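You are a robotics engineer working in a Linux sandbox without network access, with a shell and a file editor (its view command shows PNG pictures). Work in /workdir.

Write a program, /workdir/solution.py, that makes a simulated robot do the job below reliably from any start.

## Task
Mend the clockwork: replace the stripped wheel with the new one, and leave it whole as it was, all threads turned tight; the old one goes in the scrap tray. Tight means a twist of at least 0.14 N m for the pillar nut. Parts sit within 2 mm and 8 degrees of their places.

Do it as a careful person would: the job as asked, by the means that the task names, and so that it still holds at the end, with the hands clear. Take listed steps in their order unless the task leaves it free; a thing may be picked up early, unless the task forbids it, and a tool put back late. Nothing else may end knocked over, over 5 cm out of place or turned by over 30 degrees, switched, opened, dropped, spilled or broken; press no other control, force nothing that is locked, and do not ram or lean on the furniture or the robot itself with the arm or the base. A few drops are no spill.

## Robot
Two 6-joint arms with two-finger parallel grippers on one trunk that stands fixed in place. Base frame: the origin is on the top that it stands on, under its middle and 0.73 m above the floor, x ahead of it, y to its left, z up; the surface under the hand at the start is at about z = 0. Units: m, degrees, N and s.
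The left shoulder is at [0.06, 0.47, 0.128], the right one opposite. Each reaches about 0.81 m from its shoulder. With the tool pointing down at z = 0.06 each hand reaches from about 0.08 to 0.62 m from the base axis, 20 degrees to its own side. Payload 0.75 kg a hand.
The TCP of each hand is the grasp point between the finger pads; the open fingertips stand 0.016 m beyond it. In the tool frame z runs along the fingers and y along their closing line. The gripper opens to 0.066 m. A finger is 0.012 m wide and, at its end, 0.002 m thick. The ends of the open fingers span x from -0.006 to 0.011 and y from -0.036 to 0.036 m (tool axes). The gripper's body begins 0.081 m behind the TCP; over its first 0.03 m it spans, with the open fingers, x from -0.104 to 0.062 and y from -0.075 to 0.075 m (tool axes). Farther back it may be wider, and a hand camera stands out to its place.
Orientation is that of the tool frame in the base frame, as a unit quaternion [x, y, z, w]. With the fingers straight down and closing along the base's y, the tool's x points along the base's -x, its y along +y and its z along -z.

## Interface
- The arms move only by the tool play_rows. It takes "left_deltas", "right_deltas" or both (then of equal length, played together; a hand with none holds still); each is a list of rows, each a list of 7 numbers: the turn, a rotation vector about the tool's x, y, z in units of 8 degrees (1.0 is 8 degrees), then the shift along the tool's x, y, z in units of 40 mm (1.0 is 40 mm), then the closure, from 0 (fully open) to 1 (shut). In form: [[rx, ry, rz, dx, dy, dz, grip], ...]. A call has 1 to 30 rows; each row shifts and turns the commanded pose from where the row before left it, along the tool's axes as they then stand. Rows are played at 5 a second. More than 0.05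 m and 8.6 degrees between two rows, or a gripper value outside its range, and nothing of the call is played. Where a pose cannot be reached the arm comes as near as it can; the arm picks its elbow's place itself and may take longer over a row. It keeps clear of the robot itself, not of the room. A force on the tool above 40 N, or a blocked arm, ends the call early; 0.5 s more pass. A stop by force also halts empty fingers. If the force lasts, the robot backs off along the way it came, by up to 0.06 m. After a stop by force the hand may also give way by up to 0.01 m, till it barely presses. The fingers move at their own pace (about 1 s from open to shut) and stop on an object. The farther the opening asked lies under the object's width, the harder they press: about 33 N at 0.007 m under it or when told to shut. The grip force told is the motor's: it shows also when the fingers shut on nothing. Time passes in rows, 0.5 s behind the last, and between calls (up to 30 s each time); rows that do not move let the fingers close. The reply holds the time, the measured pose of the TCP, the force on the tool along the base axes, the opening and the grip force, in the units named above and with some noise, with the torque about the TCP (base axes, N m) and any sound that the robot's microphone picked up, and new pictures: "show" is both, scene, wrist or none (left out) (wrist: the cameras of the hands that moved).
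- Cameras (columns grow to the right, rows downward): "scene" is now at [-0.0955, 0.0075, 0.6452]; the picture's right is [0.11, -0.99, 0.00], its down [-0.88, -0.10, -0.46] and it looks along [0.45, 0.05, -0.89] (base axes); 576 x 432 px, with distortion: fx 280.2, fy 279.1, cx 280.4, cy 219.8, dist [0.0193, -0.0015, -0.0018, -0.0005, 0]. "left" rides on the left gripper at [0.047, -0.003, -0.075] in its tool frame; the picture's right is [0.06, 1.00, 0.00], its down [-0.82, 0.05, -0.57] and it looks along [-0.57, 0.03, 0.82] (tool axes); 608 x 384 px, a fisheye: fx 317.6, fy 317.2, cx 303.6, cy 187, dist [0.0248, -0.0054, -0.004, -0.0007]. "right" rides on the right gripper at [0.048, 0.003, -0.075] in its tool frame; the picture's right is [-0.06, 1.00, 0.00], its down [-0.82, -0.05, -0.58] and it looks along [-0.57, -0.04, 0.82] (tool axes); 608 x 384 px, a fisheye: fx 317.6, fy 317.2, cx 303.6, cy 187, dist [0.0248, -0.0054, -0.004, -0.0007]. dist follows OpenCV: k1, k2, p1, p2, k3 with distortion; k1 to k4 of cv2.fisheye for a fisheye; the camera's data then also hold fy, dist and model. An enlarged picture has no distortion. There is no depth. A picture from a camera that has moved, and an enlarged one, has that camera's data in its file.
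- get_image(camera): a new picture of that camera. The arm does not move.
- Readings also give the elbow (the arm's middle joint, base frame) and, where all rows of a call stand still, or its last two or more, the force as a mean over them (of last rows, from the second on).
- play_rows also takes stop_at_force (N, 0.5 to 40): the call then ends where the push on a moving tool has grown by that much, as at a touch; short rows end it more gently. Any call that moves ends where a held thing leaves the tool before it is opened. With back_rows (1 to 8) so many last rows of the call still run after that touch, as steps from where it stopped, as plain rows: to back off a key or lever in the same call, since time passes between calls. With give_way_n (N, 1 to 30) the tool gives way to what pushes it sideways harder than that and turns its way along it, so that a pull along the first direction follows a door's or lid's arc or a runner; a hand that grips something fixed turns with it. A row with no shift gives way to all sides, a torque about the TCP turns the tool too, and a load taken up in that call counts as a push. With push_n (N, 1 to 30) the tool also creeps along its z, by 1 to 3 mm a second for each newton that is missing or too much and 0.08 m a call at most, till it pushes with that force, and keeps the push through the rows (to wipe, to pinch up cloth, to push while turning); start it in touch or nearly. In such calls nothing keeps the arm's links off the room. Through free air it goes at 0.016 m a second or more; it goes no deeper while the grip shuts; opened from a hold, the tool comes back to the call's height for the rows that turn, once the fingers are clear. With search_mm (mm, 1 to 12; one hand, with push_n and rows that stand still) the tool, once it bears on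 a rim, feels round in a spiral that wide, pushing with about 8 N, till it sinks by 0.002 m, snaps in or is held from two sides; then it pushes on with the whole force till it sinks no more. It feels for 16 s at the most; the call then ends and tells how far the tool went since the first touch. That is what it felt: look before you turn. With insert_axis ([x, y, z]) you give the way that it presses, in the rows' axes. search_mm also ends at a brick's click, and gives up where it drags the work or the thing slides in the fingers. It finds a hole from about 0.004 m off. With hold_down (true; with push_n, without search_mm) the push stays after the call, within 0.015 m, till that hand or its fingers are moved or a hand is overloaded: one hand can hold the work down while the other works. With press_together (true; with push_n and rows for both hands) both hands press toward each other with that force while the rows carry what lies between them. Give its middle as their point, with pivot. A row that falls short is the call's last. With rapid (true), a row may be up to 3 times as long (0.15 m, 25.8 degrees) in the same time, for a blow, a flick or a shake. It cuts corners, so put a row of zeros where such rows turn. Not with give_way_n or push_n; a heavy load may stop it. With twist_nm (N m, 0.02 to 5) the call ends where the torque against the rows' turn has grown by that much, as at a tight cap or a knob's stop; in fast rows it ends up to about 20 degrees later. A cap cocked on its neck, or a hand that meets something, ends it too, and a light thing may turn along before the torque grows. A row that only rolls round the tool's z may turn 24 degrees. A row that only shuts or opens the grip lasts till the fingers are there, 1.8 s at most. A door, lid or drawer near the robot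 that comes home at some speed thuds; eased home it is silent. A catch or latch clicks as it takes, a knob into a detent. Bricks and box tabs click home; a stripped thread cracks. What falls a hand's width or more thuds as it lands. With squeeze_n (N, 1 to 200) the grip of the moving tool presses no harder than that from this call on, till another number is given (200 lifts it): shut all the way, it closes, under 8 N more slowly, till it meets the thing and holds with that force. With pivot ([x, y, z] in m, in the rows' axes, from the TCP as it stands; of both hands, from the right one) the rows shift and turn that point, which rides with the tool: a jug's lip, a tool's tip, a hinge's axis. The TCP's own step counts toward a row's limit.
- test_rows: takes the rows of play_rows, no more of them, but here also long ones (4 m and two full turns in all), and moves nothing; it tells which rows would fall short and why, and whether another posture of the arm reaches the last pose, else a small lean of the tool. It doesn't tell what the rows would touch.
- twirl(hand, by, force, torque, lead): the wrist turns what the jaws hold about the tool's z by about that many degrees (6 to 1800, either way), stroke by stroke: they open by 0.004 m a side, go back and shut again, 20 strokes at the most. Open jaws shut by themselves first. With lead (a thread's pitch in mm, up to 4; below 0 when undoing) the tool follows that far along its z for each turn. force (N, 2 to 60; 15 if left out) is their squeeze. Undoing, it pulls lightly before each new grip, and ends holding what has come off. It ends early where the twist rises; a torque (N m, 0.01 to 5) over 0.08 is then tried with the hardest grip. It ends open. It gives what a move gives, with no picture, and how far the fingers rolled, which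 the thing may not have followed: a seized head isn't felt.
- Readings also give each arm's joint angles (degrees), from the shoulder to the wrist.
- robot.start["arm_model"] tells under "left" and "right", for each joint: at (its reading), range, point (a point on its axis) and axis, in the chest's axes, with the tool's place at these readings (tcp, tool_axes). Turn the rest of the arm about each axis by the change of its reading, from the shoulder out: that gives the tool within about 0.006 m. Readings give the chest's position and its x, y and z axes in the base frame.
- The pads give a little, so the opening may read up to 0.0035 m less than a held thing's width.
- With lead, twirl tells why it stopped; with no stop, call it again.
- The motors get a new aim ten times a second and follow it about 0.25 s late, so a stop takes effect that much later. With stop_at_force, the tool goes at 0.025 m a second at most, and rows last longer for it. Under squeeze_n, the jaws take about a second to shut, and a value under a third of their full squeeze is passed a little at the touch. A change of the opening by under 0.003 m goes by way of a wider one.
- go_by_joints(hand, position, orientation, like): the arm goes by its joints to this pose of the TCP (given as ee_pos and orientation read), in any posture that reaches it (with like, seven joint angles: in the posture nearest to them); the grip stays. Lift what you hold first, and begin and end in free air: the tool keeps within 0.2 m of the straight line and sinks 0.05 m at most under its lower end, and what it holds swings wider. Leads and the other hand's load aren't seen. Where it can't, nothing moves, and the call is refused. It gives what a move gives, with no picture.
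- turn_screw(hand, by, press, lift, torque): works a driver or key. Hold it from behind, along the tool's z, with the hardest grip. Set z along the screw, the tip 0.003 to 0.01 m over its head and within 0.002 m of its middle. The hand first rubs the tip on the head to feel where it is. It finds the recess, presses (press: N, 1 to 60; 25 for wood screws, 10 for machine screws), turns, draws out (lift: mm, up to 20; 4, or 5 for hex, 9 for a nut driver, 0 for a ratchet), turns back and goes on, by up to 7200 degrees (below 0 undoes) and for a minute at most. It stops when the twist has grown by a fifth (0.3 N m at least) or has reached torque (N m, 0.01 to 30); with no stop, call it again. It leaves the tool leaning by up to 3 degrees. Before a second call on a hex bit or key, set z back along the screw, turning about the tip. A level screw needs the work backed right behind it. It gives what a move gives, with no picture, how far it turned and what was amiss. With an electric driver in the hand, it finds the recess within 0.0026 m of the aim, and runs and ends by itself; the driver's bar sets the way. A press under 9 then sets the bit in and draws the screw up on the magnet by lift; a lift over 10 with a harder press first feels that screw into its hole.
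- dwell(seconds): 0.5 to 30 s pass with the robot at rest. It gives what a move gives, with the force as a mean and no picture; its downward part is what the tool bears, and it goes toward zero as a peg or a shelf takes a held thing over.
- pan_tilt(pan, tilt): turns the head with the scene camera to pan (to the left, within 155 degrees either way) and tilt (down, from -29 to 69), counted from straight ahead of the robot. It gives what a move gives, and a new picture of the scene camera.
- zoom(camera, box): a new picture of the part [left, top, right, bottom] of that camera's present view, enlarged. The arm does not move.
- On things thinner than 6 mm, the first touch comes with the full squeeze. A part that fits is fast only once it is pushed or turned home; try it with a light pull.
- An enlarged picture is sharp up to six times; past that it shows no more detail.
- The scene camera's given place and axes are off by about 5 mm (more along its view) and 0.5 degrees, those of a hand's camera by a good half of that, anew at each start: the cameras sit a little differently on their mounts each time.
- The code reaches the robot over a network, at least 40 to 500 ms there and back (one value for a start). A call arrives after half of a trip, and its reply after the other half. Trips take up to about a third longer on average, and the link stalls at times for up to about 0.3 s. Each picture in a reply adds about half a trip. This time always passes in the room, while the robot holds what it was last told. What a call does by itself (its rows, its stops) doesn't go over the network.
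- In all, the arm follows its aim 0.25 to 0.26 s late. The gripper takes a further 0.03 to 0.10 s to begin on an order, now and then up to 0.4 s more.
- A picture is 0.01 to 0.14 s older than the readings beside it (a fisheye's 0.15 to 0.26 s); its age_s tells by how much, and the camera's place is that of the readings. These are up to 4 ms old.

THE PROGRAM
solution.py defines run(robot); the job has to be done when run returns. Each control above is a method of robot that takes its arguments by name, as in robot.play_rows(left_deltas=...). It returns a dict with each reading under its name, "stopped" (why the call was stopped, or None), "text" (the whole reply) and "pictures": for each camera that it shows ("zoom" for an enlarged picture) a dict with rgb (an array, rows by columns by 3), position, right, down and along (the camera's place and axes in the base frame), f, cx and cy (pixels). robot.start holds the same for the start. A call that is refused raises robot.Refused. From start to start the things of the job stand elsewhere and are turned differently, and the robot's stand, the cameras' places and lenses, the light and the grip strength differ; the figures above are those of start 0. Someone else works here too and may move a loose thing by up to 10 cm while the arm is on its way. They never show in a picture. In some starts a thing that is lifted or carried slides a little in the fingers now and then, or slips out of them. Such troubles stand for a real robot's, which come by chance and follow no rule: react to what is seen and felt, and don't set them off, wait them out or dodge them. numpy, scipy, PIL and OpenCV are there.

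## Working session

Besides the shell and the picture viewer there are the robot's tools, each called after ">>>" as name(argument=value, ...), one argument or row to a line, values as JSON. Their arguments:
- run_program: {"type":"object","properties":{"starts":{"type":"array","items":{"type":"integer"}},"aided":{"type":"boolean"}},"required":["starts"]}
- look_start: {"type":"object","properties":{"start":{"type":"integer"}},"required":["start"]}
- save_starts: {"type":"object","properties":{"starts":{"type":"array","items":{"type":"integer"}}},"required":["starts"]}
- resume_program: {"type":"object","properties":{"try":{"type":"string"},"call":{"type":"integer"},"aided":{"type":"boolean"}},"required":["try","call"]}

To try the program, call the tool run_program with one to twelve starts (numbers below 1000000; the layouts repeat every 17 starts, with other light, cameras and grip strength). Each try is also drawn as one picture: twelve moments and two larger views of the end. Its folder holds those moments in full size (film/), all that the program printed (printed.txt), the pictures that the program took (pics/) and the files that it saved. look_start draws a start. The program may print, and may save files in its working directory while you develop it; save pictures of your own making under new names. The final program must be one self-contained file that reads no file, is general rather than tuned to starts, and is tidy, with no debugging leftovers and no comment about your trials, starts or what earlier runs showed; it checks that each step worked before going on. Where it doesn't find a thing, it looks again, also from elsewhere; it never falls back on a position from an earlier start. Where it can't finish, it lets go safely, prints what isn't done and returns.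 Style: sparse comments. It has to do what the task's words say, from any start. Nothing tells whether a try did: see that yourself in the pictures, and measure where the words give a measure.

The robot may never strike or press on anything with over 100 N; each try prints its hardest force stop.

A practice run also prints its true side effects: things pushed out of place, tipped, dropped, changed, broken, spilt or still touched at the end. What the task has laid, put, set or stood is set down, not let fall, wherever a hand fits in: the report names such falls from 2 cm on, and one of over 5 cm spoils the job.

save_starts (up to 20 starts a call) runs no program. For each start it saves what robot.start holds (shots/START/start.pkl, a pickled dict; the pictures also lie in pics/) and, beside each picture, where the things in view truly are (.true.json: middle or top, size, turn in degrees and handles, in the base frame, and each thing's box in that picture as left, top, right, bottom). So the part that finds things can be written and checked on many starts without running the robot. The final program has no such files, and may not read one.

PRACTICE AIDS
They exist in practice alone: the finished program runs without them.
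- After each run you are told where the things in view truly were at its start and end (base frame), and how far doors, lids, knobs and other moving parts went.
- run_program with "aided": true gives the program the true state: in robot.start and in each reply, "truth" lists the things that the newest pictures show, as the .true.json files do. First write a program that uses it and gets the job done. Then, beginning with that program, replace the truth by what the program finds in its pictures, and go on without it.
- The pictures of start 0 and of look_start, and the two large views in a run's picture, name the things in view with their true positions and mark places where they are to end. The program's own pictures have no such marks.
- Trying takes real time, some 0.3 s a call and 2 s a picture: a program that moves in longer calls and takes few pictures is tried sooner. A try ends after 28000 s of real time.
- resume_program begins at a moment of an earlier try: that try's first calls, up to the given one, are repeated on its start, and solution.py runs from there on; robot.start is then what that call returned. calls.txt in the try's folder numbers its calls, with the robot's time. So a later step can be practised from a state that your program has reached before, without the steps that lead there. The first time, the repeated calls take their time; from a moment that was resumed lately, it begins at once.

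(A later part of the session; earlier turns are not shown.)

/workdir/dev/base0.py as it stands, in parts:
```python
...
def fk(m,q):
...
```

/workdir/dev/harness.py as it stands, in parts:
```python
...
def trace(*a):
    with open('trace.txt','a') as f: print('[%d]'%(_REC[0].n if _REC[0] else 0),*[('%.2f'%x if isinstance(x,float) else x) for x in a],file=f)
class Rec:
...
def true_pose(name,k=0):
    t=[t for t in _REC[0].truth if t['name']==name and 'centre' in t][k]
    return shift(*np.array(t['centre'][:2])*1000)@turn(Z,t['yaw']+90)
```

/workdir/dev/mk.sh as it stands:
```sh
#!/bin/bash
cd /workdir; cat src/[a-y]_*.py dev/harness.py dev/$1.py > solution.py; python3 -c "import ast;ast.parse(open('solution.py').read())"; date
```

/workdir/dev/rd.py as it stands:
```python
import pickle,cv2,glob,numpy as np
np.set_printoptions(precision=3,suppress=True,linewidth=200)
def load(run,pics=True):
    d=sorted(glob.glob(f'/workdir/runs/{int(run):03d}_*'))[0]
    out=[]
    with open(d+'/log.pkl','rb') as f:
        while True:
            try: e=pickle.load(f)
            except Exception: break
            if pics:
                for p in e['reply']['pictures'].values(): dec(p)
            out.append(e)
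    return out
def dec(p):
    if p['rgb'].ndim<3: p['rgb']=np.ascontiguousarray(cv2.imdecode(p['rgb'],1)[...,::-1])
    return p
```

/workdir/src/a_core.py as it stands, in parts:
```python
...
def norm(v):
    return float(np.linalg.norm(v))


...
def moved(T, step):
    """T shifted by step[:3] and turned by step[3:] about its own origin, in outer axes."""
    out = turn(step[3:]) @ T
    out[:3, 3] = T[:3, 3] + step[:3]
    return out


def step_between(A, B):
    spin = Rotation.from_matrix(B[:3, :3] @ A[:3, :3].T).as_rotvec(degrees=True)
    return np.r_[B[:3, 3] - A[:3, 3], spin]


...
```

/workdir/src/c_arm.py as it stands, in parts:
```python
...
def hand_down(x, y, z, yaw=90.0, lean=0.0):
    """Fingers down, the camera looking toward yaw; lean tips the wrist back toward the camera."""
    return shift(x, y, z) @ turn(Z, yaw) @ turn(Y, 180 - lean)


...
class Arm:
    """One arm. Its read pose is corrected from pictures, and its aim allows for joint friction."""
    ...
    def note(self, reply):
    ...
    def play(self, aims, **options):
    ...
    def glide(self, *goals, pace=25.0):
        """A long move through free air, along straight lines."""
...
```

```bash
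cd /workdir/dev && cat ../runs/006_start0/trace.txt | cut -c1-130 | head -75
```

```text
[1] True [ 47.77   1.37 -76.69]
[3] fix 0.76 [-0.44  5.91  2.33  1.04 -2.43  1.53]
[4] fix 0.76 [-0.02  0.06 -0.79 -0.07 -0.02  0.02]
[5] goal [ 0.37  0.23 -8.88  0.91  0.65 -0.24]
[6]    settle [-0.57  0.    1.81  0.99 -2.86 -0.76] -> [-1.03 -2.58 -3.91 -0.69  0.31 -0.21]
[7]    settle [0.   0.59 0.   0.02 0.6  0.22] -> [-0.07  1.17  1.36  0.85 -0.25  0.35]
[8]    settle [ 0.   -0.22  0.    0.14 -0.23 -0.42] -> [ 0.29 -1.78  0.8  -0.04 -0.18  0.1 ]
[9]    settle [ 0.   -0.13  0.   -0.26  0.45  0.02] -> [-0.27 -1.42 -2.03 -0.2  -0.01  0.11]
[10]    settle [ 0.    0.    0.42 -0.06 -0.29 -0.1 ] -> [-0.87  0.08  0.34 -0.04  0.3  -0.15]
[11]    settle [0.   0.   0.   0.24 0.06 0.05] -> [ 0.51  0.54  0.31  0.04 -0.1   0.26]
[12] fix 0.72 [-0.4  -0.49  0.17  0.03  0.08  0.  ]
[12] goal [ 0.86  0.89  0.13  0.01 -0.18  0.25]
[13]    settle [ 0.    0.    0.   -0.14 -0.3  -0.2 ] -> [-0.1   0.11  0.08 -0.16  0.14  0.17]
[14] fix 0.72 [ 0.01  0.21  0.01  0.1   0.05 -0.03]
[14] goal [ 3.76  2.98 -2.04 -0.25  0.08  0.2 ]
[15]    settle [ 0.    1.03 -1.01 -0.74  0.24  0.11] -> [ 0.32 -1.06 -0.6   0.23  0.42 -0.04]
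[16]    settle [ 0.    0.    0.   -0.19  0.23  0.12] -> [ 0.32 -0.96 -0.7   0.23  0.42 -0.04]
[17]    settle [ 0.    0.    0.15 -0.18 -0.03  0.11] -> [ 0.28  0.06  0.52  0.31  0.49 -0.04]
[18]    settle [ 0.    0.    0.   -0.07 -0.04  0.07] -> [-0.78  0.44  0.57  0.38  0.73  0.11]
[19]    settle [ 0.    0.    0.    0.25 -0.04 -0.22] -> [-0.55  0.03  0.58  0.31  0.66 -0.21]
[20]    settle [0.   0.   0.   0.15 0.04 0.14] -> [ 1.28 -0.06  0.54  0.15  0.17  0.12]
[21] fix 0.71 [ 0.12  0.03  0.   -0.04 -0.05  0.07]
[21] goal [-4.02 -3.54  2.65  0.19  0.21  0.05]
[22]    settle [ 0.   -1.07  0.96  0.75  0.02 -0.36] -> [-0.85 -0.14  0.43  0.2  -0.26 -0.09]
[23]    settle [0.   0.   0.   0.22 0.12 0.01] -> [-0.23  1.45  0.96  0.52 -0.42 -0.09]
[24]    settle [ 0.   -0.15  0.    0.21 -0.3  -0.01] -> [ 0.83  1.36  0.81  0.44 -0.66  0.07]
[25]    settle [ 0.   -0.14  0.   -0.09 -0.38 -0.05] -> [-0.97  0.38 -1.2  -0.04 -0.18 -0.25]
[26]    settle [ 0.    0.    0.25  0.31 -0.4   0.12] -> [-0.45  0.83  1.39 -0.21 -0.19 -0.27]
[27]    settle [ 0.    0.   -0.29  0.2   0.3   0.2 ] -> [ 0.47  1.79  1.73 -0.06 -0.36  0.62]
[28] fix 0.71 [-0.02 -0.14 -0.07 -0.03  0.01 -0.01]
[28] goal [ 0.6   2.45  1.8  -0.03 -0.36  0.64]
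[29]    settle [ 0.    0.   -0.4   0.07 -0.04 -0.66] -> [ 0.89 -0.05  1.39 -0.5  -0.52 -0.09]
[30]    settle [ 0.    0.   -0.3  -0.26  0.41  0.22] -> [ 0.36 -0.14  0.16 -0.41 -0.44 -0.17]
[31]    settle [ 0.    0.    0.   -0.11  0.    0.22] -> [ 0.3   1.43 -0.11 -0.18 -0.35  0.08]
[32]    settle [ 0.    0.    0.    0.06 -0.38 -0.12] -> [ 0.58 -0.82 -0.34 -0.74 -0.44  0.16]
[33]    settle [ 0.    0.    0.   -0.24  0.15 -0.04] -> [-0.49 -0.74 -0.28 -0.66 -0.2  -0.09]
[34]    settle [0.   0.   0.   0.06 0.23 0.08] -> [-0.3   0.89 -0.34 -0.26 -0.28  0.16]
[35] fix 0.72 [-0.24  0.15  0.05  0.04 -0.01 -0.05]
[35] goal [-1.1  -0.8  -1.34 -0.31 -0.27  0.21]
[36]    settle [ 0.    0.    0.29  0.22 -0.15 -0.3 ] -> [ 0.39 -0.16 -0.28 -0.3  -0.59 -0.04]
[37]    settle [ 0.    0.    0.   -0.12  0.    0.09] -> [ 0.06 -0.14 -0.29 -0.21 -0.51 -0.12]
[38] fix 0.72 [-0.01 -0.11 -0.08  0.03  0.03 -0.02]
[38] goal [ 2.69  2.63  0.73 -0.25 -0.54 -0.1 ]
[39]    settle [ 0.    0.55 -0.92 -0.48  0.41  0.33] -> [-0.49 -1.98  0.04 -0.42 -0.05 -0.02]
[40]    settle [ 0.    0.    0.   -0.07  0.54  0.07] -> [-0.42  0.19 -0.53  0.16 -0.12 -0.09]
[41]    settle [ 0.    0.    0.    0.13 -0.01  0.03] -> [-0.23  0.1  -0.61  0.16 -0.12 -0.01]
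[42]    settle [ 0.    0.    0.    0.07 -0.   -0.02] -> [-0.1  -0.22 -0.71  0.07 -0.21  0.16]
[43]    settle [ 0.    0.    0.15  0.01 -0.17 -0.17] -> [-0.2  -0.31 -0.71  0.08 -0.2  -0.01]
[44]    settle [ 0.    0.    0.15  0.03 -0.14 -0.01] -> [-0.11  0.48  1.    0.07 -0.21 -0.02]
[45] fix 0.72 [-0.06  0.02  0.05  0.   -0.03  0.06]
[45] goal [ 0.22 -0.92  0.95  0.07 -0.18 -0.08]
[46]    settle [ 0.   -0.15  0.   -0.15  0.24  0.15] -> [ 0.18  0.24  0.24  0.31 -0.1   0.17]
[47]    settle [ 0.    0.    0.   -0.03 -0.08 -0.16] -> [ 0.37  0.24  0.05  0.32 -0.1  -0.24]
[48]    settle [ 0.    0.    0.   -0.07 -0.1   0.27] -> [-0.27  0.08 -0.07  0.15  0.06 -0.08]
[49]    settle [0.   0.   0.   0.08 0.   0.05] -> [-0.04  0.01 -0.06  0.23 -0.02  0.08]
[50] fix 0.72 [ 0.17  0.08  0.1   0.05  0.   -0.02]
[50] goal [ 1.81  0.54 -2.39  0.18 -0.02  0.11]
[51]    settle [ 0.    0.35  0.   -0.43 -0.39  0.06] -> [-0.14  1.1  -2.26  0.26  0.54 -0.06]
[52]    settle [ 0.    0.34  0.    0.15 -0.35 -0.01] -> [ 0.56 -0.41 -0.44  0.18  0.3  -0.07]
[53]    settle [ 0.    0.    0.   -0.19  0.05  0.15] -> [ 0.75  0.57 -0.3   0.42  0.22 -0.06]
[54]    settle [ 0.    0.    0.   -0.14 -0.21  0.11] -> [ 0.03 -0.34 -0.34  0.1   0.38 -0.07]
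[55]    settle [ 0.    0.    0.   -0.04  0.08  0.09] -> [ 0.24  0.23 -0.43  0.34  0.3  -0.07]
[56]    settle [ 0.    0.    0.   -0.04 -0.08  0.08] -> [ 0.15  0.13 -0.54  0.34  0.3  -0.06]
[57] fix 0.72 [ 0.03 -0.09  0.05  0.01 -0.01 -0.1 ]
[57] [[-0.32 -0.83 -0.54  0.37 -0.09 -0.37]
 [ 0.22  0.41  0.29  0.61  0.05  0.22]] [ 0.81 -0.18 -0.08 -2.04 -1.42 -0.33 -3.16  1.28 -0.12]
[58] gap 31.90
[59]    settle [ 0.   -0.23  0.    0.81  0.52 -0.6 ] -> [-0.46 -0.69  1.    0.02 -0.17 -0.04]
[60]    settle [ 0.   -0.15  0.    0.05  0.25  0.03] -> [ 0.25  0.63  0.44  0.34 -0.33  0.13]
[61]    settle [ 0.    0.    0.   -0.   -0.18 -0.14] -> [-0.79 -0.92  0.38 -0.07 -0.09  0.04]
[62]    settle [ 0.    0.    0.    0.12  0.3  -0.08] -> [-0.79 -0.82  0.38 -0.07 -0.09  0.04]
[63]    settle [ 0.    0.    0.    0.13  0.28 -0.08] -> [-0.78  0.15  0.3   0.18 -0.17  0.04]
[64]    settle [ 0.    0.    0.    0.23  0.03 -0.14] -> [ 1.56 -0.54  0.26  0.02 -0.65  0.21]
[65] fix 0.70 [ 0.2  -0.04 -0.1  -0.11  0.03  0.09]
[66]    settle [ 0.    1.01  1.91 -0.35 -3.28 -0.12] -> [ 0.38  0.2  -0.38  0.12 -0.39 -0.38]
```

```bash
cd /workdir && cat > dev/e4.py <<'EOF'
def run(robot):
    robot=Rec(robot)
    a=Arm(robot,'right'); F=true_pose('brass frame')
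    a.glide(F@hand_down(0,-50,200),F@hand_down(0,-50,135))
    G=a.aim.copy(); J=a.jacobian
    band=np.array([.27,.7,.35,.2,.2,.35])
    rng=np.random.default_rng(0)
    def var(amp0,amp1,n,rep,mask=1):
        return [band*mask*s*(-1)**k for k,s in enumerate(np.linspace(amp0,amp1,n)) for _ in range(rep)]
    V=dict(none=[],a=var(2.5,.7,8,1),b=var(4,1,12,1),c=var(2,.7,6,2),d=var(3,1,4,1))
    for name,seq in V.items():
        E=[]
        for k in range(8):
            c=moved(G,np.r_[rng.normal(size=3)*2,0,0,0])
            a.play([c]+[moved(c,J@d) for d in seq]+[c])
            e=step_between(a.read,c); E.append(np.r_[e[:3],np.linalg.solve(J,e)])
        trace(name,np.mean(E,0),np.std(E,0),a.reply['time'])
    for j in (3,4):
        o=[]
        for d in [.6,.1,.1,.1,.1,.1,.1,-.1,-.1,-.1,-.1,-.1,-.1,-.1,-.1,-.1,0,0]:
            p=a.read[:3,3]; a.play([moved(a.aim,J[:,j]*d)]); o.append((a.read[:3,3]-p)@J[:3,j]/norm(J[:3,j])**2)
        trace(j,norm(J[:3,j]),np.array(o))
EOF
dev/mk.sh e4
```

```text
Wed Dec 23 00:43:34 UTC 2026
```

>>> run_program(
  starts=[0,1,2],
  aided=true,
)

```text
start 0: the program ran to its end; ended at 146 s after 77 calls; force stops 0; side effects: none; picture: runs/009_start0/film.png
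truly, at the start (base frame, m): new wheel middle [0.069, -0.167, 0.021], turned 124.0 degrees; fourth wheel middle [0.18, -0.056, 0.04], turned -90.0 degrees; escape wheel middle [0.172, -0.074, 0.04], turned -90.0 degrees; blue anchor middle [0.173, -0.089, 0.04], turned -90.0 degrees; train bridge middle [0.163, -0.074, 0.057], turned -90.0 degrees; pillar nut middle [0.145, -0.037, 0.063], turned -90.0 degrees; pillar nut middle [0.179, -0.111, 0.063], turned -90.0 degrees; stripped wheel middle [0.171, -0.035, 0.04], turned -90.0 degrees; scrap tray top [0.112, 0.3, 0.004], turned -78.0 degrees; brass frame middle [0.171, -0.035, 0.043], turned -90.0 degrees; leaflet middle [0.322, 0.302, 0.133], turned -88.0 degrees; arbor block middle [0.184, -0.324, 0.009], turned -68.0 degrees; bridge rest middle [0.103, 0.173, 0.007], turned -64.0 degrees; scrap tray middle [0.112, 0.3, 0.011], turned -78.0 degrees
truly, at the end (base frame, m): new wheel middle [0.069, -0.167, 0.021], turned 124.0 degrees; fourth wheel middle [0.18, -0.056, 0.04], turned -90.0 degrees; escape wheel middle [0.172, -0.074, 0.04], turned -90.0 degrees; blue anchor middle [0.173, -0.089, 0.04], turned -90.0 degrees; train bridge middle [0.163, -0.074, 0.057], turned -90.0 degrees; pillar nut middle [0.145, -0.037, 0.063], turned -90.0 degrees; pillar nut middle [0.179, -0.111, 0.063], turned -90.0 degrees; stripped wheel middle [0.171, -0.035, 0.04], turned -90.0 degrees; scrap tray top [0.112, 0.3, 0.004], turned -78.0 degrees; brass frame middle [0.171, -0.035, 0.043], turned -90.0 degrees; arbor block middle [0.184, -0.324, 0.009], turned -68.0 degrees; bridge rest middle [0.103, 0.173, 0.007], turned -64.0 degrees; leaflet middle [0.322, 0.302, 0.133], turned -88.0 degrees; scrap tray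 middle [0.112, 0.3, 0.011], turned -78.0 degrees

start 1: the program ran to its end; ended at 157 s after 77 calls; force stops 0; side effects: none; picture: runs/009_start1/film.png
truly, at the start (base frame, m): new wheel middle [0.042, -0.095, 0.021], turned 63.0 degrees; fourth wheel middle [0.18, -0.106, 0.04], turned -90.0 degrees; escape wheel middle [0.172, -0.124, 0.04], turned -90.0 degrees; blue anchor middle [0.173, -0.139, 0.04], turned -90.0 degrees; train bridge middle [0.163, -0.124, 0.057], turned -90.0 degrees; pillar nut middle [0.145, -0.087, 0.063], turned -90.0 degrees; pillar nut middle [0.179, -0.161, 0.063], turned -90.0 degrees; stripped wheel middle [0.171, -0.085, 0.04], turned -90.0 degrees; scrap tray top [0.041, 0.212, 0.004], turned -81.0 degrees; arbor block middle [0.189, -0.35, 0.009], turned -56.0 degrees; leaflet middle [0.336, 0.204, 0.133], turned -90.0 degrees; brass frame middle [0.171, -0.085, 0.043], turned -90.0 degrees; scrap tray middle [0.041, 0.212, 0.011], turned -81.0 degrees
truly, at the end (base frame, m): new wheel middle [0.042, -0.095, 0.021], turned 63.0 degrees; fourth wheel middle [0.18, -0.106, 0.04], turned -90.0 degrees; escape wheel middle [0.172, -0.124, 0.04], turned -90.0 degrees; blue anchor middle [0.173, -0.139, 0.04], turned -90.0 degrees; train bridge middle [0.163, -0.124, 0.057], turned -90.0 degrees; pillar nut middle [0.145, -0.087, 0.063], turned -90.0 degrees; pillar nut middle [0.179, -0.161, 0.063], turned -90.0 degrees; stripped wheel middle [0.171, -0.085, 0.04], turned -90.0 degrees; scrap tray top [0.041, 0.212, 0.004], turned -81.0 degrees; brass frame middle [0.171, -0.085, 0.043], turned -90.0 degrees; bridge rest middle [0.185, 0.079, 0.007], turned -114.0 degrees; arbor block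 middle [0.189, -0.35, 0.009], turned -56.0 degrees; leaflet middle [0.336, 0.204, 0.133], turned -90.0 degrees; scrap tray middle [0.041, 0.212, 0.011], turned -81.0 degrees

start 2: the program ran to its end; ended at 155 s after 77 calls; force stops 0; side effects: none; picture: runs/009_start2/film.png
truly, at the start (base frame, m): new wheel middle [0.075, -0.086, 0.021], turned -53.0 degrees; fourth wheel middle [0.18, -0.056, 0.04], turned -90.0 degrees; escape wheel middle [0.172, -0.074, 0.04], turned -90.0 degrees; blue anchor middle [0.173, -0.089, 0.04], turned -90.0 degrees; train bridge middle [0.163, -0.074, 0.057], turned -90.0 degrees; pillar nut middle [0.145, -0.037, 0.063], turned -90.0 degrees; pillar nut middle [0.179, -0.111, 0.063], turned -90.0 degrees; stripped wheel middle [0.171, -0.035, 0.04], turned -90.0 degrees; scrap tray top [0.036, 0.138, 0.004], turned -92.0 degrees; brass frame middle [0.171, -0.035, 0.043], turned -90.0 degrees; leaflet middle [0.308, 0.308, 0.133], turned -91.0 degrees; bridge rest middle [0.152, 0.232, 0.007], turned -120.0 degrees; scrap tray middle [0.036, 0.138, 0.011], turned -92.0 degrees; arbor block middle [0.116, -0.305, 0.009], turned -124.0 degrees
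truly, at the end (base frame, m): new wheel middle [0.075, -0.086, 0.021], turned -53.0 degrees; fourth wheel middle [0.18, -0.056, 0.04], turned -90.0 degrees; escape wheel middle [0.172, -0.074, 0.04], turned -90.0 degrees; blue anchor middle [0.173, -0.089, 0.04], turned -90.0 degrees; train bridge middle [0.163, -0.074, 0.057], turned -90.0 degrees; pillar nut middle [0.145, -0.037, 0.063], turned -90.0 degrees; pillar nut middle [0.179, -0.111, 0.063], turned -90.0 degrees; stripped wheel middle [0.171, -0.035, 0.04], turned -90.0 degrees; scrap tray top [0.036, 0.138, 0.004], turned -92.0 degrees; brass frame middle [0.171, -0.035, 0.043], turned -90.0 degrees; arbor block middle [0.116, -0.305, 0.009], turned -124.0 degrees; scrap tray middle [0.036, 0.138, 0.011], turned -92.0 degrees; leaflet middle [0.308, 0.308, 0.133], turned -91.0 degrees; bridge rest middle [0.152, 0.232, 0.007], turned -120.0 degrees
```

```bash
cd /workdir; tail -n 20 runs/0{09,10,11}*/trace.txt; cd dev; python3 -c "
from rd import *
for r in (9,10,11):
    L=load(r,False); print(L[0]['wall']%1e4,L[-1]['wall']%1e4,L[-1]['reply']['time'])"
```

```text
==> runs/009_start0/trace.txt <==
[9] none [-0.25  0.07 -0.04 -0.22 -0.07  0.1   0.53 -0.14 -0.36] [1.6  1.11 1.65 0.21 0.36 0.3  0.03 0.12 0.29] 13.80
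[17] a [-0.48  0.46  2.46 -0.2  -0.32 -0.04  0.59 -0.05 -0.31] [0.83 0.95 0.64 0.11 0.26 0.32 0.07 0.24 0.14] 35.00
[25] b [-0.4   1.2   1.18 -0.08  0.03 -0.27  0.38  0.07 -0.08] [1.05 1.16 0.84 0.15 0.2  0.33 0.14 0.19 0.18] 70.70
[33] c [-0.85  0.74  2.48  0.01 -0.07 -0.39  0.28  0.4   0.11] [0.94 1.41 1.12 0.15 0.33 0.31 0.1  0.18 0.22] 98.50
[41] d [-0.54  0.99  1.27 -0.07  0.11 -0.41  0.38  0.34  0.02] [1.03 1.17 1.24 0.14 0.21 0.36 0.12 0.27 0.11] 115.20
[59] 3 3.37 [ 0.44 -0.02  0.17  0.3   0.    0.3   0.03  0.03  0.    0.01  0.    0.02 -0.01  0.   -0.45  0.02  0.    0.03]
[77] 4 3.49 [ 0.39  0.03  0.61 -0.02 -0.03  0.03  0.01  0.    0.03  0.   -0.03 -0.03 -0.11  0.    0.01 -0.03 -0.01  0.  ]

==> runs/009_start1/trace.txt <==
[9] none [-2.15  0.88  1.49  0.01 -0.25  0.01  0.68 -0.07 -0.4 ] [1.68 1.16 2.11 0.22 0.38 0.35 0.05 0.1  0.24] 15.50
[17] a [-1.32  1.76  3.36 -0.12 -0.42 -0.16  0.76 -0.15 -0.28] [1.01 0.68 0.75 0.15 0.15 0.17 0.02 0.13 0.17] 38.10
[25] b [-0.54  1.4   2.69 -0.34 -0.4  -0.06  0.91 -0.28 -0.58] [0.75 0.66 0.64 0.15 0.07 0.14 0.1  0.08 0.19] 75.20
[33] c [ 0.74  1.64  4.07 -0.49 -0.47 -0.25  0.86 -0.19 -0.71] [0.64 0.88 0.57 0.1  0.12 0.21 0.08 0.17 0.17] 104.60
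[41] d [ 0.67  3.34  3.31 -0.45 -0.19 -0.44  0.97 -0.36 -0.75] [1.03 1.27 0.89 0.17 0.24 0.17 0.07 0.19 0.23] 120.70
[59] 3 3.32 [ 0.32  0.16  0.2   0.01 -0.    0.12  0.02  0.01  0.01 -0.    0.01  0.   -0.28 -0.02  0.   -0.17  0.01 -0.03]
[77] 4 3.49 [ 0.52  0.03  0.01  0.    0.55 -0.01 -0.03  0.    0.    0.   -0.37  0.    0.    0.   -0.02 -0.   -0.03 -0.03]

==> runs/009_start2/trace.txt <==
[9] none [-1.25  0.31  2.04 -0.22 -0.29 -0.01  0.84  0.   -0.72] [1.84 0.96 1.9  0.24 0.35 0.27 0.05 0.09 0.29] 14.80
[17] a [-2.09  2.09  4.    0.01 -0.26 -0.44  0.75  0.18 -0.1 ] [0.69 1.11 0.63 0.08 0.19 0.21 0.08 0.11 0.07] 37.20
[25] b [-1.93  2.69  3.57  0.04 -0.01 -0.7   0.69  0.37 -0.06] [1.13 0.77 0.94 0.17 0.15 0.24 0.12 0.24 0.14] 74.00
[33] c [-2.3   3.06  4.38  0.12  0.08 -0.98  0.65  0.7  -0.11] [1.31 0.53 1.28 0.21 0.15 0.18 0.1  0.16 0.3 ] 102.70
[41] d [-2.79  3.74  4.14  0.21  0.21 -1.11  0.66  0.73  0.13] [0.56 1.27 0.79 0.06 0.2  0.23 0.08 0.15 0.12] 120.00
[59] 3 3.37 [ 0.47  0.19  0.01  0.04  0.4   0.03  0.    0.03  0.03 -0.01 -0.07  0.    0.01  0.02  0.   -0.46 -0.    0.03]
[77] 4 3.49 [ 0.59  0.04  0.    0.88 -0.03 -0.03  0.    0.01 -0.04 -0.   -0.03 -0.26  0.   -0.15 -0.48  0.01  0.03 -0.  ]
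6633.062597990036 6748.4030611515045 146.4tail: cannot open 'runs/010*/trace.txt' for reading: No such file or directory
tail: cannot open 'runs/011*/trace.txt' for reading: No such file or directory
Traceback (most recent call last):
  File "<string>", line 4, in <module>
    L=load(r,False); print(L[0]['wall']%1e4,L[-1]['wall']%1e4,L[-1]['reply']['time'])
  File "/workdir/dev/rd.py", line 4, in load
    d=sorted(glob.glob(f'/workdir/runs/{int(run):03d}_*'))[0]
      ~~~~~~~~~~~~~~~~~~~~~~~~~~~~~~~~~~~~~~~~~~~~~~~~~~~~^^^
IndexError: list index out of range
```

```bash
cd /workdir/dev && cat > rd.py <<'EOF'
import pickle,cv2,glob,numpy as np
np.set_printoptions(precision=3,suppress=True,linewidth=200)
def folder(run):
    run=str(run).split(':'); return sorted(glob.glob(f'/workdir/runs/{int(run[0]):03d}_start'+(run[1] if len(run)>1 else '*')))[0]
def load(run,pics=True):
    out=[]
    with open(folder(run)+'/log.pkl','rb') as f:
        while True:
            try: e=pickle.load(f)
            except Exception: break
            if pics:
                for p in e['reply']['pictures'].values(): dec(p)
            out.append(e)
    return out
def dec(p):
    if p['rgb'].ndim<3: p['rgb']=np.ascontiguousarray(cv2.imdecode(p['rgb'],1)[...,::-1])
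    return p
EOF
sed -n '44,46p' ../runs/009_start0/calls.txt | cut -c1-400; python3 -c "
from rd import *
import base0
for s in '02':
  L=load('9:'+s,False); m=L[0]['reply']['arm_model']['right']
  for e in L[41:]:
    r=e['reply']; q=r['right_joint angles']; J=base0.fk(m,q)[2]
    print(e['n'],np.array(q)[[0,1,3,4,5,6]],np.array(r['right_ee_pos'])*1e3,(J.T@np.r_[r['right_ft_force'],r['right_wrist_torque']]).round(2))
  print(r['text'])
" | head -60
```

```text
44 117.7 s play_rows
45 118.6 s play_rows
46 119.4 s play_rows
41 [ 73.6  10.2  94.2  -0.5  75.6 -16.3] [174.7 -84.5 138.2] [-0.24  0.69  1.85 -0.2   0.88 -0.05]
42 [ 73.6  10.2  94.2  -0.1  75.6 -16.3] [173.4 -83.7 138.3] [ 0.02 -0.2   0.25 -0.11  0.32 -0.05]
43 [ 73.7  10.2  94.2   0.   75.4 -16.3] [173.6 -83.3 138.2] [-0.43 -0.05  0.21 -0.33  0.27 -0.08]
44 [ 73.7  10.2  94.2   0.   75.3 -16.3] [173.1 -83.  138.1] [ 0.09 -0.65 -0.53 -0.16  0.04 -0.13]
45 [ 73.8  10.2  94.2   0.2  75.3 -16.3] [172.1 -82.8 138.3] [-0.11 -0.26 -0.09 -0.16  0.03 -0.06]
46 [ 73.8  10.2  94.2   0.2  75.3 -16.3] [172.1 -82.8 138.2] [-0.06 -0.52  0.17 -0.17  0.34 -0.09]
47 [ 73.8  10.2  94.2   0.4  75.3 -16.3] [171.2 -82.3 138.3] [-0.21 -0.31  0.23 -0.23  0.28 -0.07]
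48 [ 73.8  10.2  94.2   0.5  75.3 -16.3] [171.1 -82.3 138.2] [-0.09 -0.19  0.4  -0.12  0.31 -0.02]
49 [ 73.8  10.2  94.2   0.5  75.3 -16.3] [171.  -82.3 138.2] [-0.11 -0.63 -1.06 -0.18 -0.47 -0.07]
50 [ 73.8  10.2  94.2   0.5  75.3 -16.3] [171.  -82.3 138.1] [-0.25 -0.33 -0.52 -0.2  -0.21 -0.06]
51 [ 73.8  10.2  94.3   0.5  75.3 -16.3] [171.  -82.2 138. ] [-0.08 -0.75 -1.05 -0.03 -0.3  -0.08]
52 [ 73.8  10.2  94.3   0.5  75.3 -16.3] [171.  -82.2 138. ] [ 0.2   0.22  0.15  0.13 -0.02 -0.03]
53 [ 73.8  10.2  94.3   0.5  75.3 -16.3] [170.9 -82.3 137.9] [ 0.02 -0.65 -1.51  0.05 -0.7  -0.01]
54 [ 73.8  10.2  94.3   0.5  75.3 -16.3] [170.9 -82.4 137.8] [-0.24 -0.7  -1.61 -0.08 -0.76 -0.02]
55 [ 73.8  10.2  94.3   0.5  75.3 -16.3] [170.9 -82.4 137.8] [-0.33 -0.05 -0.14 -0.1  -0.08 -0.01]
56 [ 73.8  10.2  94.3   0.   75.2 -16.2] [172.4 -82.7 137.5] [-0.47 -0.21 -0.74 -0.23 -0.34 -0.11]
57 [ 73.8  10.2  94.3   0.   75.2 -16.2] [172.3 -82.8 137.4] [-0.29 -0.2  -0.77 -0.13 -0.33 -0.1 ]
58 [ 73.8  10.2  94.4   0.   75.2 -16.2] [172.3 -82.8 137.4] [-0.26 -0.48 -1.09 -0.13 -0.45 -0.09]
59 [ 73.8  10.2  94.4   0.   75.2 -16.2] [172.2 -82.8 137.3] [-0.07 -0.45 -1.   -0.02 -0.41 -0.06]
60 [ 73.8  10.2  94.4  -0.2  75.5 -16.2] [172.1 -84.2 137.2] [-0.33 -0.15 -1.06 -0.12 -0.73 -0.08]
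61 [ 73.8  10.2  94.4  -0.2  75.5 -16.2] [172.1 -84.3 137.1] [-0.08 -0.13 -0.58 -0.06 -0.4  -0.06]
62 [ 73.9  10.2  94.4  -0.1  76.2 -16.2] [171.4 -86.3 137.3] [-0.12  0.43  1.66 -0.18  0.88 -0.07]
63 [ 73.9  10.2  94.4  -0.1  76.1 -16.1] [171.  -86.1 137.3] [ 0.05  0.06 -0.2   0.02 -0.1  -0.07]
64 [ 73.9  10.2  94.4  -0.1  76.1 -16.1] [171.  -86.  137.3] [ 0.12 -0.41 -0.96  0.09 -0.37 -0.08]
65 [ 73.9  10.2  94.4  -0.1  76.1 -16.1] [171.  -86.1 137.2] [-0.52 -0.57 -1.12 -0.21 -0.43 -0.05]
66 [ 73.9  10.2  94.4  -0.1  76.1 -16.1] [170.9 -86.1 137.2] [-0.07 -0.15 -0.51 -0.   -0.35 -0.07]
67 [ 73.9  10.2  94.4  -0.1  76.1 -16.1] [170.9 -86.1 137.2] [-0.05  0.04 -0.46  0.01 -0.36 -0.04]
68 [ 73.9  10.2  94.4  -0.1  76.1 -16.1] [170.9 -86.2 137.2] [-0.3  -0.15 -0.78 -0.14 -0.52 -0.05]
69 [ 73.9  10.2  94.4  -0.1  76.1 -16.1] [170.9 -86.2 137.2] [-0.22  0.15 -0.41 -0.05 -0.42 -0.04]
70 [ 73.9  10.2  94.4  -0.1  76.1 -16.1] [170.9 -86.1 137.1] [-0.06 -0.31 -0.89 -0.02 -0.35 -0.07]
71 [ 74.   10.2  94.4  -0.1  76.1 -16.1] [170.9 -86.  137.2] [ 0.01 -0.02  0.22  0.03  0.19 -0.06]
72 [ 74.   10.2  94.4  -0.1  75.9 -16.1] [170.9 -85.6 137.1] [ 0.23  0.23 -0.32  0.03 -0.27 -0.02]
73 [ 74.   10.2  94.5  -0.1  75.9 -16.1] [170.9 -85.6 137.1] [ 0.28 -0.39 -0.5   0.05 -0.09 -0.02]
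74 [ 74.   10.2  94.5  -0.1  75.9 -16.1] [170.8 -85.6 137.1] [ 0.03  0.14  0.42 -0.04  0.25  0.01]
75 [ 74.   10.2  94.4  -0.1  75.9 -16.1] [170.8 -85.5 137.1] [0.09 0.38 0.54 0.01 0.21 0.01]
76 [ 74.   10.2  94.4  -0.1  75.9 -16.1] [170.9 -85.5 137.1] [0.19 0.17 0.35 0.05 0.21 0.01]
77 [ 74.   10.2  94.4  -0.1  75.9 -16.1] [170.9 -85.5 137.1] [-0.03 -0.06  0.16 -0.08  0.23  0.  ]
time: 146.4
left_ee_pos: [0.2798, 0.0721, 0.2936]
left_orientation: [0.003, 1.0, 0.008, -0.007]
left_ft_force: [-0.6, 0.8, 0.0]
left_mean force: [0.26, 0.38, 0.16]
left_wrist_torque: [0.0, 0.01, -0.05]
left_finger_gap: 0.0659
left_grip_force: 0.0
left_joint angles: [61.0, 25.8, 0.0, 40.4, 0.3, 115.0, 60.7]
left_elbow: [0.149, 0.309, 0.3717]
right_ee_pos: [0.1709, -0.0855, 0.1371]
right_orientation: [0.707, -0.707, 0.003, 0.003]
right_ft_force: [-0.1, -0.6, 0.4]
right_mean force: [-0.16, -0.76, -0.12]
right_wrist_torque: [-0.12, -0.04, 0.0]
right_finger_gap: 0.0659
right_grip_force: 0.1
right_joint angles: [74.0, 10.2, 0.0, 94.4, -0.1, 75.9, -16.1]
right_elbow: [0.091, -0.3631, 0.4128]
right joints allow a turn about the tool's z of: [190.0, -160.0]
chest position: [0.0, -0.0, 0.128]
chest axes: [[1.0, 0.0, 0.0], [0.0, 1.0, 0.0], [0.0, 0.0, 1.0]]
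head pan, tilt: [6.5, 62.8]Exception ignored on flushing sys.stdout:
BrokenPipeError: [Errno 32] Broken pipe
```

```bash
cd /workdir && cat > dev/e4.py <<'EOF'
def run(robot):
    robot=Rec(robot)
    a=Arm(robot,'right'); F=true_pose('brass frame')
    a.glide(F@hand_down(0,-50,200),F@hand_down(0,-50,135))
    G=a.aim.copy(); J=a.jacobian
    for row in ([0,0,0,.004,0,0,0],[0,0,0,.004,0,0,0],[0,0,0,-.004,0,0,0],[0,0,0,-.004,0,0,0]):
        p=a.read; t=a.reply['time']; a.note(robot.play_rows(right_deltas=[row]*30)); trace(row,step_between(p,a.read),a.reply['time']-t)
    V=dict(a=(1,[1,1,.5,0,0]),b=(2,[1,1,.6,.3,.1,0,0]),c=(2,[1,1,.8,.6,.4,.2,0,0]),d=(2,[1,1,0,0]))
    back=np.array([.6,-1.2,-1,-.7,.7,.7])
    for name,(s,seq) in V.items():
        E=[]
        for k in range(8):
            a.play([moved(G,J@(back*s*u)) for u in seq])
            e=step_between(a.read,G); E.append(np.r_[e[:3],np.linalg.solve(J,e)])
        trace(name,J@back*s,a.reply['time'],'\n',np.array(E).T)
EOF
dev/mk.sh e4
```

```text
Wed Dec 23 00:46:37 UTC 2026
```

>>> run_program(
  starts=[2],
  aided=true,
)

```text
start 2: the program ran to its end; ended at 96 s after 37 calls; force stops 0; side effects: none; picture: runs/010_start2/film.png
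truly, at the start (base frame, m): new wheel middle [0.075, -0.086, 0.021], turned -53.0 degrees; fourth wheel middle [0.18, -0.056, 0.04], turned -90.0 degrees; escape wheel middle [0.172, -0.074, 0.04], turned -90.0 degrees; blue anchor middle [0.173, -0.089, 0.04], turned -90.0 degrees; train bridge middle [0.163, -0.074, 0.057], turned -90.0 degrees; pillar nut middle [0.145, -0.037, 0.063], turned -90.0 degrees; pillar nut middle [0.179, -0.111, 0.063], turned -90.0 degrees; stripped wheel middle [0.171, -0.035, 0.04], turned -90.0 degrees; scrap tray top [0.036, 0.138, 0.004], turned -92.0 degrees; brass frame middle [0.171, -0.035, 0.043], turned -90.0 degrees; leaflet middle [0.308, 0.308, 0.133], turned -91.0 degrees; bridge rest middle [0.152, 0.232, 0.007], turned -120.0 degrees; scrap tray middle [0.036, 0.138, 0.011], turned -92.0 degrees; arbor block middle [0.116, -0.305, 0.009], turned -124.0 degrees
truly, at the end (base frame, m): new wheel middle [0.075, -0.086, 0.021], turned -53.0 degrees; fourth wheel middle [0.18, -0.056, 0.04], turned -90.0 degrees; escape wheel middle [0.172, -0.074, 0.04], turned -90.0 degrees; blue anchor middle [0.173, -0.089, 0.04], turned -90.0 degrees; train bridge middle [0.163, -0.074, 0.057], turned -90.0 degrees; pillar nut middle [0.145, -0.037, 0.063], turned -90.0 degrees; pillar nut middle [0.179, -0.111, 0.063], turned -90.0 degrees; stripped wheel middle [0.171, -0.035, 0.04], turned -90.0 degrees; scrap tray top [0.036, 0.138, 0.004], turned -92.0 degrees; brass frame middle [0.171, -0.035, 0.043], turned -90.0 degrees; arbor block middle [0.116, -0.305, 0.009], turned -124.0 degrees; scrap tray middle [0.036, 0.138, 0.011], turned -92.0 degrees; leaflet middle [0.308, 0.308, 0.133], turned -91.0 degrees; bridge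 rest middle [0.152, 0.232, 0.007], turned -120.0 degrees
```

```bash
cd /workdir; cat runs/010*/trace.txt
```

```text
[2] [0, 0, 0, 0.004, 0, 0, 0] [-1.1  -4.3  -6.3  -0.81  0.16  0.32] 6.80
[3] [0, 0, 0, 0.004, 0, 0, 0] [-0.5  -6.4  -1.3  -0.24  0.08 -0.08] 6.70
[4] [0, 0, 0, -0.004, 0, 0, 0] [ 0.9   2.1   3.5   0.32 -0.16  0.  ] 6.80
[5] [0, 0, 0, -0.004, 0, 0, 0] [ 1.4   5.9   0.7   0.16 -0.    0.  ] 6.80
[13] a [-1.15  2.64 13.49  1.27 -1.06  0.07] 46.80 
 [[-0.7  -1.1  -0.1   0.   -0.6  -0.6  -0.4  -0.5 ]
 [-1.4  -1.8  -0.2  -0.4  -0.7  -0.5   0.7   1.  ]
 [-1.3  -1.1   1.3  -1.3  -0.6  -0.9  -0.8  -2.3 ]
 [-0.3  -0.39 -0.3  -0.33 -0.33 -0.35 -0.28 -0.26]
 [-0.04 -0.15 -0.15  0.1   0.01  0.13  0.22  0.5 ]
 [ 0.31  0.42 -0.05  0.11  0.09 -0.01 -0.15 -0.24]
 [ 0.7   0.97  0.64  0.65  0.81  0.87  0.75  0.76]
 [ 0.   -0.01  0.12 -0.04  0.11  0.19  0.04  0.12]
 [-0.64 -0.8  -0.46 -0.65 -0.7  -0.74 -0.63 -0.37]]
[21] b [-2.29  5.29 26.97  2.53 -2.13  0.14] 64.10 
 [[-1.   -1.2  -1.8  -0.9  -1.    0.2  -0.9  -1.2 ]
 [ 0.4  -0.8  -0.1  -0.9  -0.9  -0.2  -0.2  -1.1 ]
 [-2.3  -3.4  -3.2  -3.6  -3.7  -3.   -3.3  -3.8 ]
 [-0.16 -0.29 -0.23 -0.31 -0.39 -0.48 -0.31 -0.27]
 [ 0.41  0.33  0.38  0.28  0.2   0.39  0.45  0.23]
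 [-0.11  0.21  0.1   0.32  0.44  0.05  0.03  0.42]
 [ 0.66  0.88  0.98  0.82  1.03  0.92  0.88  0.82]
 [ 0.14  0.04  0.04 -0.12 -0.28 -0.02  0.1  -0.18]
 [-0.25 -0.35 -0.32 -0.11 -0.33 -0.39 -0.21 -0.48]]
[29] c [-2.29  5.29 26.97  2.53 -2.13  0.14] 83.10 
 [[-0.1   1.6  -0.2   0.1  -1.    0.4   0.5  -1.2 ]
 [-1.5  -1.8  -2.2  -1.7  -0.1  -2.5  -0.3  -1.3 ]
 [-2.9  -3.1  -1.3  -1.8  -3.2  -2.4  -1.7  -1.1 ]
 [-0.47 -0.69 -0.37 -0.47 -0.26 -0.54 -0.42 -0.25]
 [ 0.24  0.22 -0.22 -0.07  0.39 -0.16  0.23 -0.16]
 [ 0.24  0.3   0.56  0.44  0.09  0.69  0.01  0.43]
 [ 0.88  0.82  0.65  0.81  0.82  0.81  0.7   0.75]
 [ 0.1  -0.05 -0.16 -0.16 -0.   -0.31  0.03 -0.15]
 [-0.69 -0.57 -0.53 -0.51 -0.47 -0.66 -0.68 -0.27]]
[37] d [-2.29  5.29 26.97  2.53 -2.13  0.14] 95.70 
 [[-1.3   1.6  -1.4  -1.9  -2.3  -2.9  -0.9  -1.5 ]
 [-1.2  -0.7  -0.5  -0.4  -3.   -1.9  -3.3  -1.  ]
 [-2.8  -1.4  -2.4  -4.3  -0.9  -1.7  -3.2  -1.2 ]
 [-0.23 -0.56 -0.17 -0.09 -0.12 -0.01 -0.39 -0.2 ]
 [ 0.1   0.14  0.13  0.22 -0.32 -0.22 -0.33  0.05]
 [ 0.41  0.08  0.28  0.54  0.62  0.63  1.08  0.16]
 [ 0.76  0.65  0.7   0.7   0.66  0.7   0.81  0.76]
 [-0.13 -0.05 -0.14 -0.49  0.14 -0.13 -0.53  0.16]
 [-0.27 -0.56 -0.18 -0.18 -0.21 -0.03 -0.43 -0.23]]
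```

```bash
cd /workdir && cat > dev/lay.py <<'EOF'
import json,glob,numpy as np
for s in range(17):
    T={}
    for f in glob.glob(f'/workdir/shots/{s}/pics/*.true.json'):
        for t in json.load(open(f))['things']:
            if 'centre' in t: T[t['name']]=t
    print(s,' | '.join('%s %d %d %d'%(n.split()[-1],*np.array(T[n]['centre'][:2])*1000,T[n]['yaw']) for n in ('brass frame','new wheel','arbor block','scrap tray','bridge rest','leaflet') if n in T))
EOF
python3 dev/lay.py
cat > dev/e4.py <<'EOF'
def run(robot):
    robot=Rec(robot)
    a=Arm(robot,'right'); l=Arm(robot,'left')
    l.glide(hand_down(200,150,330,0),hand_down(120,250,250,-90))
    trace(l.read,l.angles)
    robot.get_image(camera='scene')
    def rows(*G):
        o=[];T=a.aim
        for g in G:
            s=step_between(T,g); R=T[:3,:3]; o.append(np.r_[R.T@s[3:]/8,R.T@s[:3]/40,.5].tolist()); T=g
        return o
    for p in [(95,13,76),(95,-37,76),(121,15,62),(95,63,76),(42,-95,45),(171,65,60)]:
        for ys in (range(90,260,15),range(90,-110,-15)):
            r=robot.test_rows(right_deltas=rows(hand_down(200,-100,200,90),hand_down(170,p[1],p[2],90),*[hand_down(*p,y) for y in ys]))
            trace(p,list(ys),[k for k in r])
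    a.glide(hand_down(200,-100,200,90),hand_down(120,-150,200,120,40))
    robot.get_image(camera='right')
    a.glide(hand_down(0,-180,200,90,45))
    robot.get_image(camera='right')
    trace(a.read)
EOF
dev/mk.sh e4
```

```text
0 frame 171 -35 -90 | wheel 69 -167 124 | block 184 -324 -68 | tray 112 300 -78 | rest 103 173 -64 | leaflet 322 302 -88
1 frame 171 -85 -90 | wheel 42 -95 63 | block 189 -350 -56 | tray 41 212 -81 | leaflet 336 204 -90
2 frame 171 -35 -90 | wheel 75 -86 -53 | block 116 -305 -124 | tray 36 138 -92 | rest 152 232 -120 | leaflet 308 308 -91
3 frame 171 15 -90 | wheel 285 -125 58 | block 147 -212 -106 | tray 36 227 -126 | rest 178 190 -57 | leaflet 338 396 -91
4 frame 171 -85 -90 | wheel 280 -68 32 | block 146 -303 -117 | tray 133 241 -87 | rest 157 74 -71 | leaflet 346 264 -91
5 frame 171 -35 -90 | wheel 52 -176 77 | block 179 -313 -114 | tray 50 258 -54 | rest 78 99 -72 | leaflet 311 332 -89
6 frame 121 15 -90 | wheel 330 -28 -138 | tray 8 265 -71 | rest 29 133 -106 | leaflet 275 342 -93
7 frame 171 65 -90 | wheel 167 -152 -49 | block 31 -171 -85 | tray 76 292 -98 | rest 55 163 -121 | leaflet 335 347 -88
8 frame 171 15 -90 | wheel 74 -99 154 | block 185 -204 -105 | tray 88 235 -97 | rest 171 230 -90 | leaflet 323 368 -95
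9 frame 171 -35 -90 | wheel 9 -192 -163 | block 258 -307 -102 | tray 130 324 -100 | rest 71 118 -61 | leaflet 336 347 -87
10 frame 121 15 -90 | wheel 275 -150 -88 | block -34 -247 -88 | tray 11 215 -65 | rest 126 199 -109 | leaflet 294 234 -88
11 frame 171 65 -90 | wheel 77 -252 92 | block 110 -183 -53 | tray 35 285 -119 | rest 166 288 -66 | leaflet 321 396 -90
12 frame 171 65 -90 | wheel 84 -22 -6 | tray 62 270 -63 | rest 173 250 -95 | leaflet 327 407 -87
13 frame 171 65 -90 | wheel 298 26 114 | block 103 -160 -77 | tray 27 287 -73 | rest 73 164 -60 | leaflet 331 359 -88
14 frame 171 -85 -90 | wheel 38 -196 18 | block 176 -350 -102 | rest 180 166 -80 | leaflet 331 202 -88
15 frame 121 -35 -90 | wheel 142 -199 118 | block 12 -198 -95 | leaflet 283 312 -92
16 frame 171 -35 -90 | wheel 35 -94 -121 | block 244 -315 -127 | tray 74 172 -57 | rest 185 212 -107 | leaflet 351 305 -90
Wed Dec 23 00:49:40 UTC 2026
```

>>> run_program(
  starts=[0],
  aided=true,
)

```text
start 0: the program ran to its end; ended at 18 s after 18 calls; force stops 0; side effects: none; picture: runs/011_start0/film.png
truly, at the start (base frame, m): new wheel middle [0.069, -0.167, 0.021], turned 124.0 degrees; fourth wheel middle [0.18, -0.056, 0.04], turned -90.0 degrees; escape wheel middle [0.172, -0.074, 0.04], turned -90.0 degrees; blue anchor middle [0.173, -0.089, 0.04], turned -90.0 degrees; train bridge middle [0.163, -0.074, 0.057], turned -90.0 degrees; pillar nut middle [0.145, -0.037, 0.063], turned -90.0 degrees; pillar nut middle [0.179, -0.111, 0.063], turned -90.0 degrees; stripped wheel middle [0.171, -0.035, 0.04], turned -90.0 degrees; scrap tray top [0.112, 0.3, 0.004], turned -78.0 degrees; brass frame middle [0.171, -0.035, 0.043], turned -90.0 degrees; leaflet middle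 [0.322, 0.302, 0.133], turned -88.0 degrees; arbor block middle [0.184, -0.324, 0.009], turned -68.0 degrees; bridge rest middle [0.103, 0.173, 0.007], turned -64.0 degrees; scrap tray middle [0.112, 0.3, 0.011], turned -78.0 degrees
truly, at the end (base frame, m): new wheel middle [0.069, -0.167, 0.021], turned 124.0 degrees; fourth wheel middle [0.18, -0.056, 0.04], turned -90.0 degrees; escape wheel middle [0.172, -0.074, 0.04], turned -90.0 degrees; blue anchor middle [0.173, -0.089, 0.04], turned -90.0 degrees; train bridge middle [0.163, -0.074, 0.057], turned -90.0 degrees; pillar nut middle [0.145, -0.037, 0.063], turned -90.0 degrees; pillar nut middle [0.179, -0.111, 0.063], turned -90.0 degrees; stripped wheel middle [0.171, -0.035, 0.04], turned -90.0 degrees; scrap tray top [0.112, 0.3, 0.004], turned -78.0 degrees; scrap tray middle [0.112, 0.3, 0.011], turned -78.0 degrees; bridge rest middle [0.103, 0.173, 0.007], turned -64.0 degrees; leaflet middle [0.322, 0.302, 0.133], turned -88.0 degrees; brass frame middle [0.171, -0.035, 0.043], turned -90.0 degrees; arbor block middle [0.184, -0.324, 0.009], turned -68.0 degrees
```

```bash
cd /workdir && cut -c1-700 runs/011*/trace.txt; ls runs/011*/pics | grep png
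```

```text
[1] [[ -0.01   1.     0.01 120.4 ]
 [  1.     0.01  -0.01 249.8 ]
 [ -0.01   0.01  -1.   251.  ]
 [  0.     0.     0.     1.  ]] [ 74.8 -25.  110.1  -0.1  94.3 -14.9]
[2]   TEXT get_image ['taken'] None
[3]   TEXT test_rows ["right hand would fall short: row 9, 10, 11, 12, 13, 14 (row 9: the arm would meet the robot's body; short by 0.0 m and 9.0 degrees; another posture of the arm reaches the last pose)"] None
[3] (95, 13, 76) [90, 105, 120, 135, 150, 165, 180, 195, 210, 225, 240, 255] ['stopped', 'text', 'right hand would fall short', 'truth', 'pictures']
[4]   TEXT test_rows ['right hand would fall short: row 16 (row 16: joint 6 at its end (1 is at the shoulder); short by 0.001 m and 16.0 degrees; another posture of the arm reaches the last pose)'] None
[4] (95, 13, 76) [90, 75, 60, 45, 30, 15, 0, -15, -30, -45, -60, -75, -90, -105] ['stopped', 'text', 'right hand would fall short', 'truth', 'pictures']
[5]   TEXT test_rows ['every row is in reach'] None
[5] (95, -37, 76) [90, 105, 120, 135, 150, 165, 180, 195, 210, 225, 240, 255] ['stopped', 'text', 'every row is in reach', 'truth', 'pictures']
[6]   TEXT test_rows ['right hand would fall short: row 16 (row 16: joint 6 at its end (1 is at the shoulder); short by 0.001 m and 15.0 degrees; another posture of the arm reaches the last pose)'] None
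[6] (95, -37, 76) [90, 75, 60, 45, 30, 15, 0, -15, -30, -45, -60, -75, -90, -105] ['stopped', 'text', 'right hand would fall short', 'truth', 'pictures']
[7]   TEXT test_rows ['every row is in reach'] None
[7] (121, 15, 62) [90, 105, 120, 135, 150, 165, 180, 195, 210, 225, 240, 255] ['stopped', 'text', 'every row is in reach', 'truth', 'pictures']
[8]   TEXT test_rows ['right hand would fall short: row 16 (row 16: joint 6 at its end (1 is at the shoulder); short by 0.002 m and 13.0 degrees; another posture of the arm reaches the last pose)'] None
[8] (121, 15, 62) [90, 75, 60, 45, 30, 15, 0, -15, -30, -45, -60, -75, -90, -105] ['stopped', 'text', 'right hand would fall short', 'truth', 'pictures']
[9]   TEXT test_rows ['every row is in reach'] None
[9] (95, 63, 76) [90, 105, 120, 135, 150, 165, 180, 195, 210, 225, 240, 255] ['stopped', 'text', 'every row is in reach', 'truth', 'pictures']
[10]   TEXT test_rows ['right hand would fall short: row 16 (row 16: joint 6 at its end (1 is at the shoulder); short by 0.002 m and 16.0 degrees; another posture of the arm reaches the last pose)'] None
[10] (95, 63, 76) [90, 75, 60, 45, 30, 15, 0, -15, -30, -45, -60, -75, -90, -105] ['stopped', 'text', 'right hand would fall short', 'truth', 'pictures']
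[11]   TEXT test_rows ["right hand would fall short: row 4, 5, 6, 7, 8, 9, 10, 11, 12, 13, 14 (row 4: the arm would meet the robot's body; short by 0.001 m and 3.0 degrees; another posture of the arm reaches the last pose)"] None
[11] (42, -95, 45) [90, 105, 120, 135, 150, 165, 180, 195, 210, 225, 240, 255] ['stopped', 'text', 'right hand would fall short', 'truth', 'pictures']
[12]   TEXT test_rows ['right hand would fall short: row 15, 16 (row 15: joint 6 at its end (1 is at the shoulder); short by 0.001 m and 7.0 degrees; another posture of the arm reaches the last pose)'] None
[12] (42, -95, 45) [90, 75, 60, 45, 30, 15, 0, -15, -30, -45, -60, -75, -90, -105] ['stopped', 'text', 'right hand would fall short', 'truth', 'pictures']
[13]   TEXT test_rows ['every row is in reach'] None
[13] (171, 65, 60) [90, 105, 120, 135, 150, 165, 180, 195, 210, 225, 240, 255] ['stopped', 'text', 'every row is in reach', 'truth', 'pictures']
[14]   TEXT test_rows ['right hand would fall short: row 16 (row 16: joint 6 at its end (1 is at the shoulder); short by 0.001 m and 8.0 degrees; no clear posture reaches the last pose from here; it does with the tool turned by [4.0, 14.0, 0.0] degrees about the base axes)'] None
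[14] (171, 65, 60) [90, 75, 60, 45, 30, 15, 0, -15, -30, -45, -60, -75, -90, -105] ['stopped', 'text', 'right hand would fall short', 'truth', 'pictures']
[16]   TEXT get_image ['taken'] None
[18]   TEXT get_image ['taken'] None
[18] [[   0.01   -1.      0.01    2.8 ]
 [  -0.7     0.      0.71 -179.2 ]
 [  -0.71   -0.02   -0.7   199.8 ]
 [   0.      0.      0.      1.  ]]
000_left.png
000_right.png
000_scene.png
003_scene.png
018_right.png
020_right.png
```

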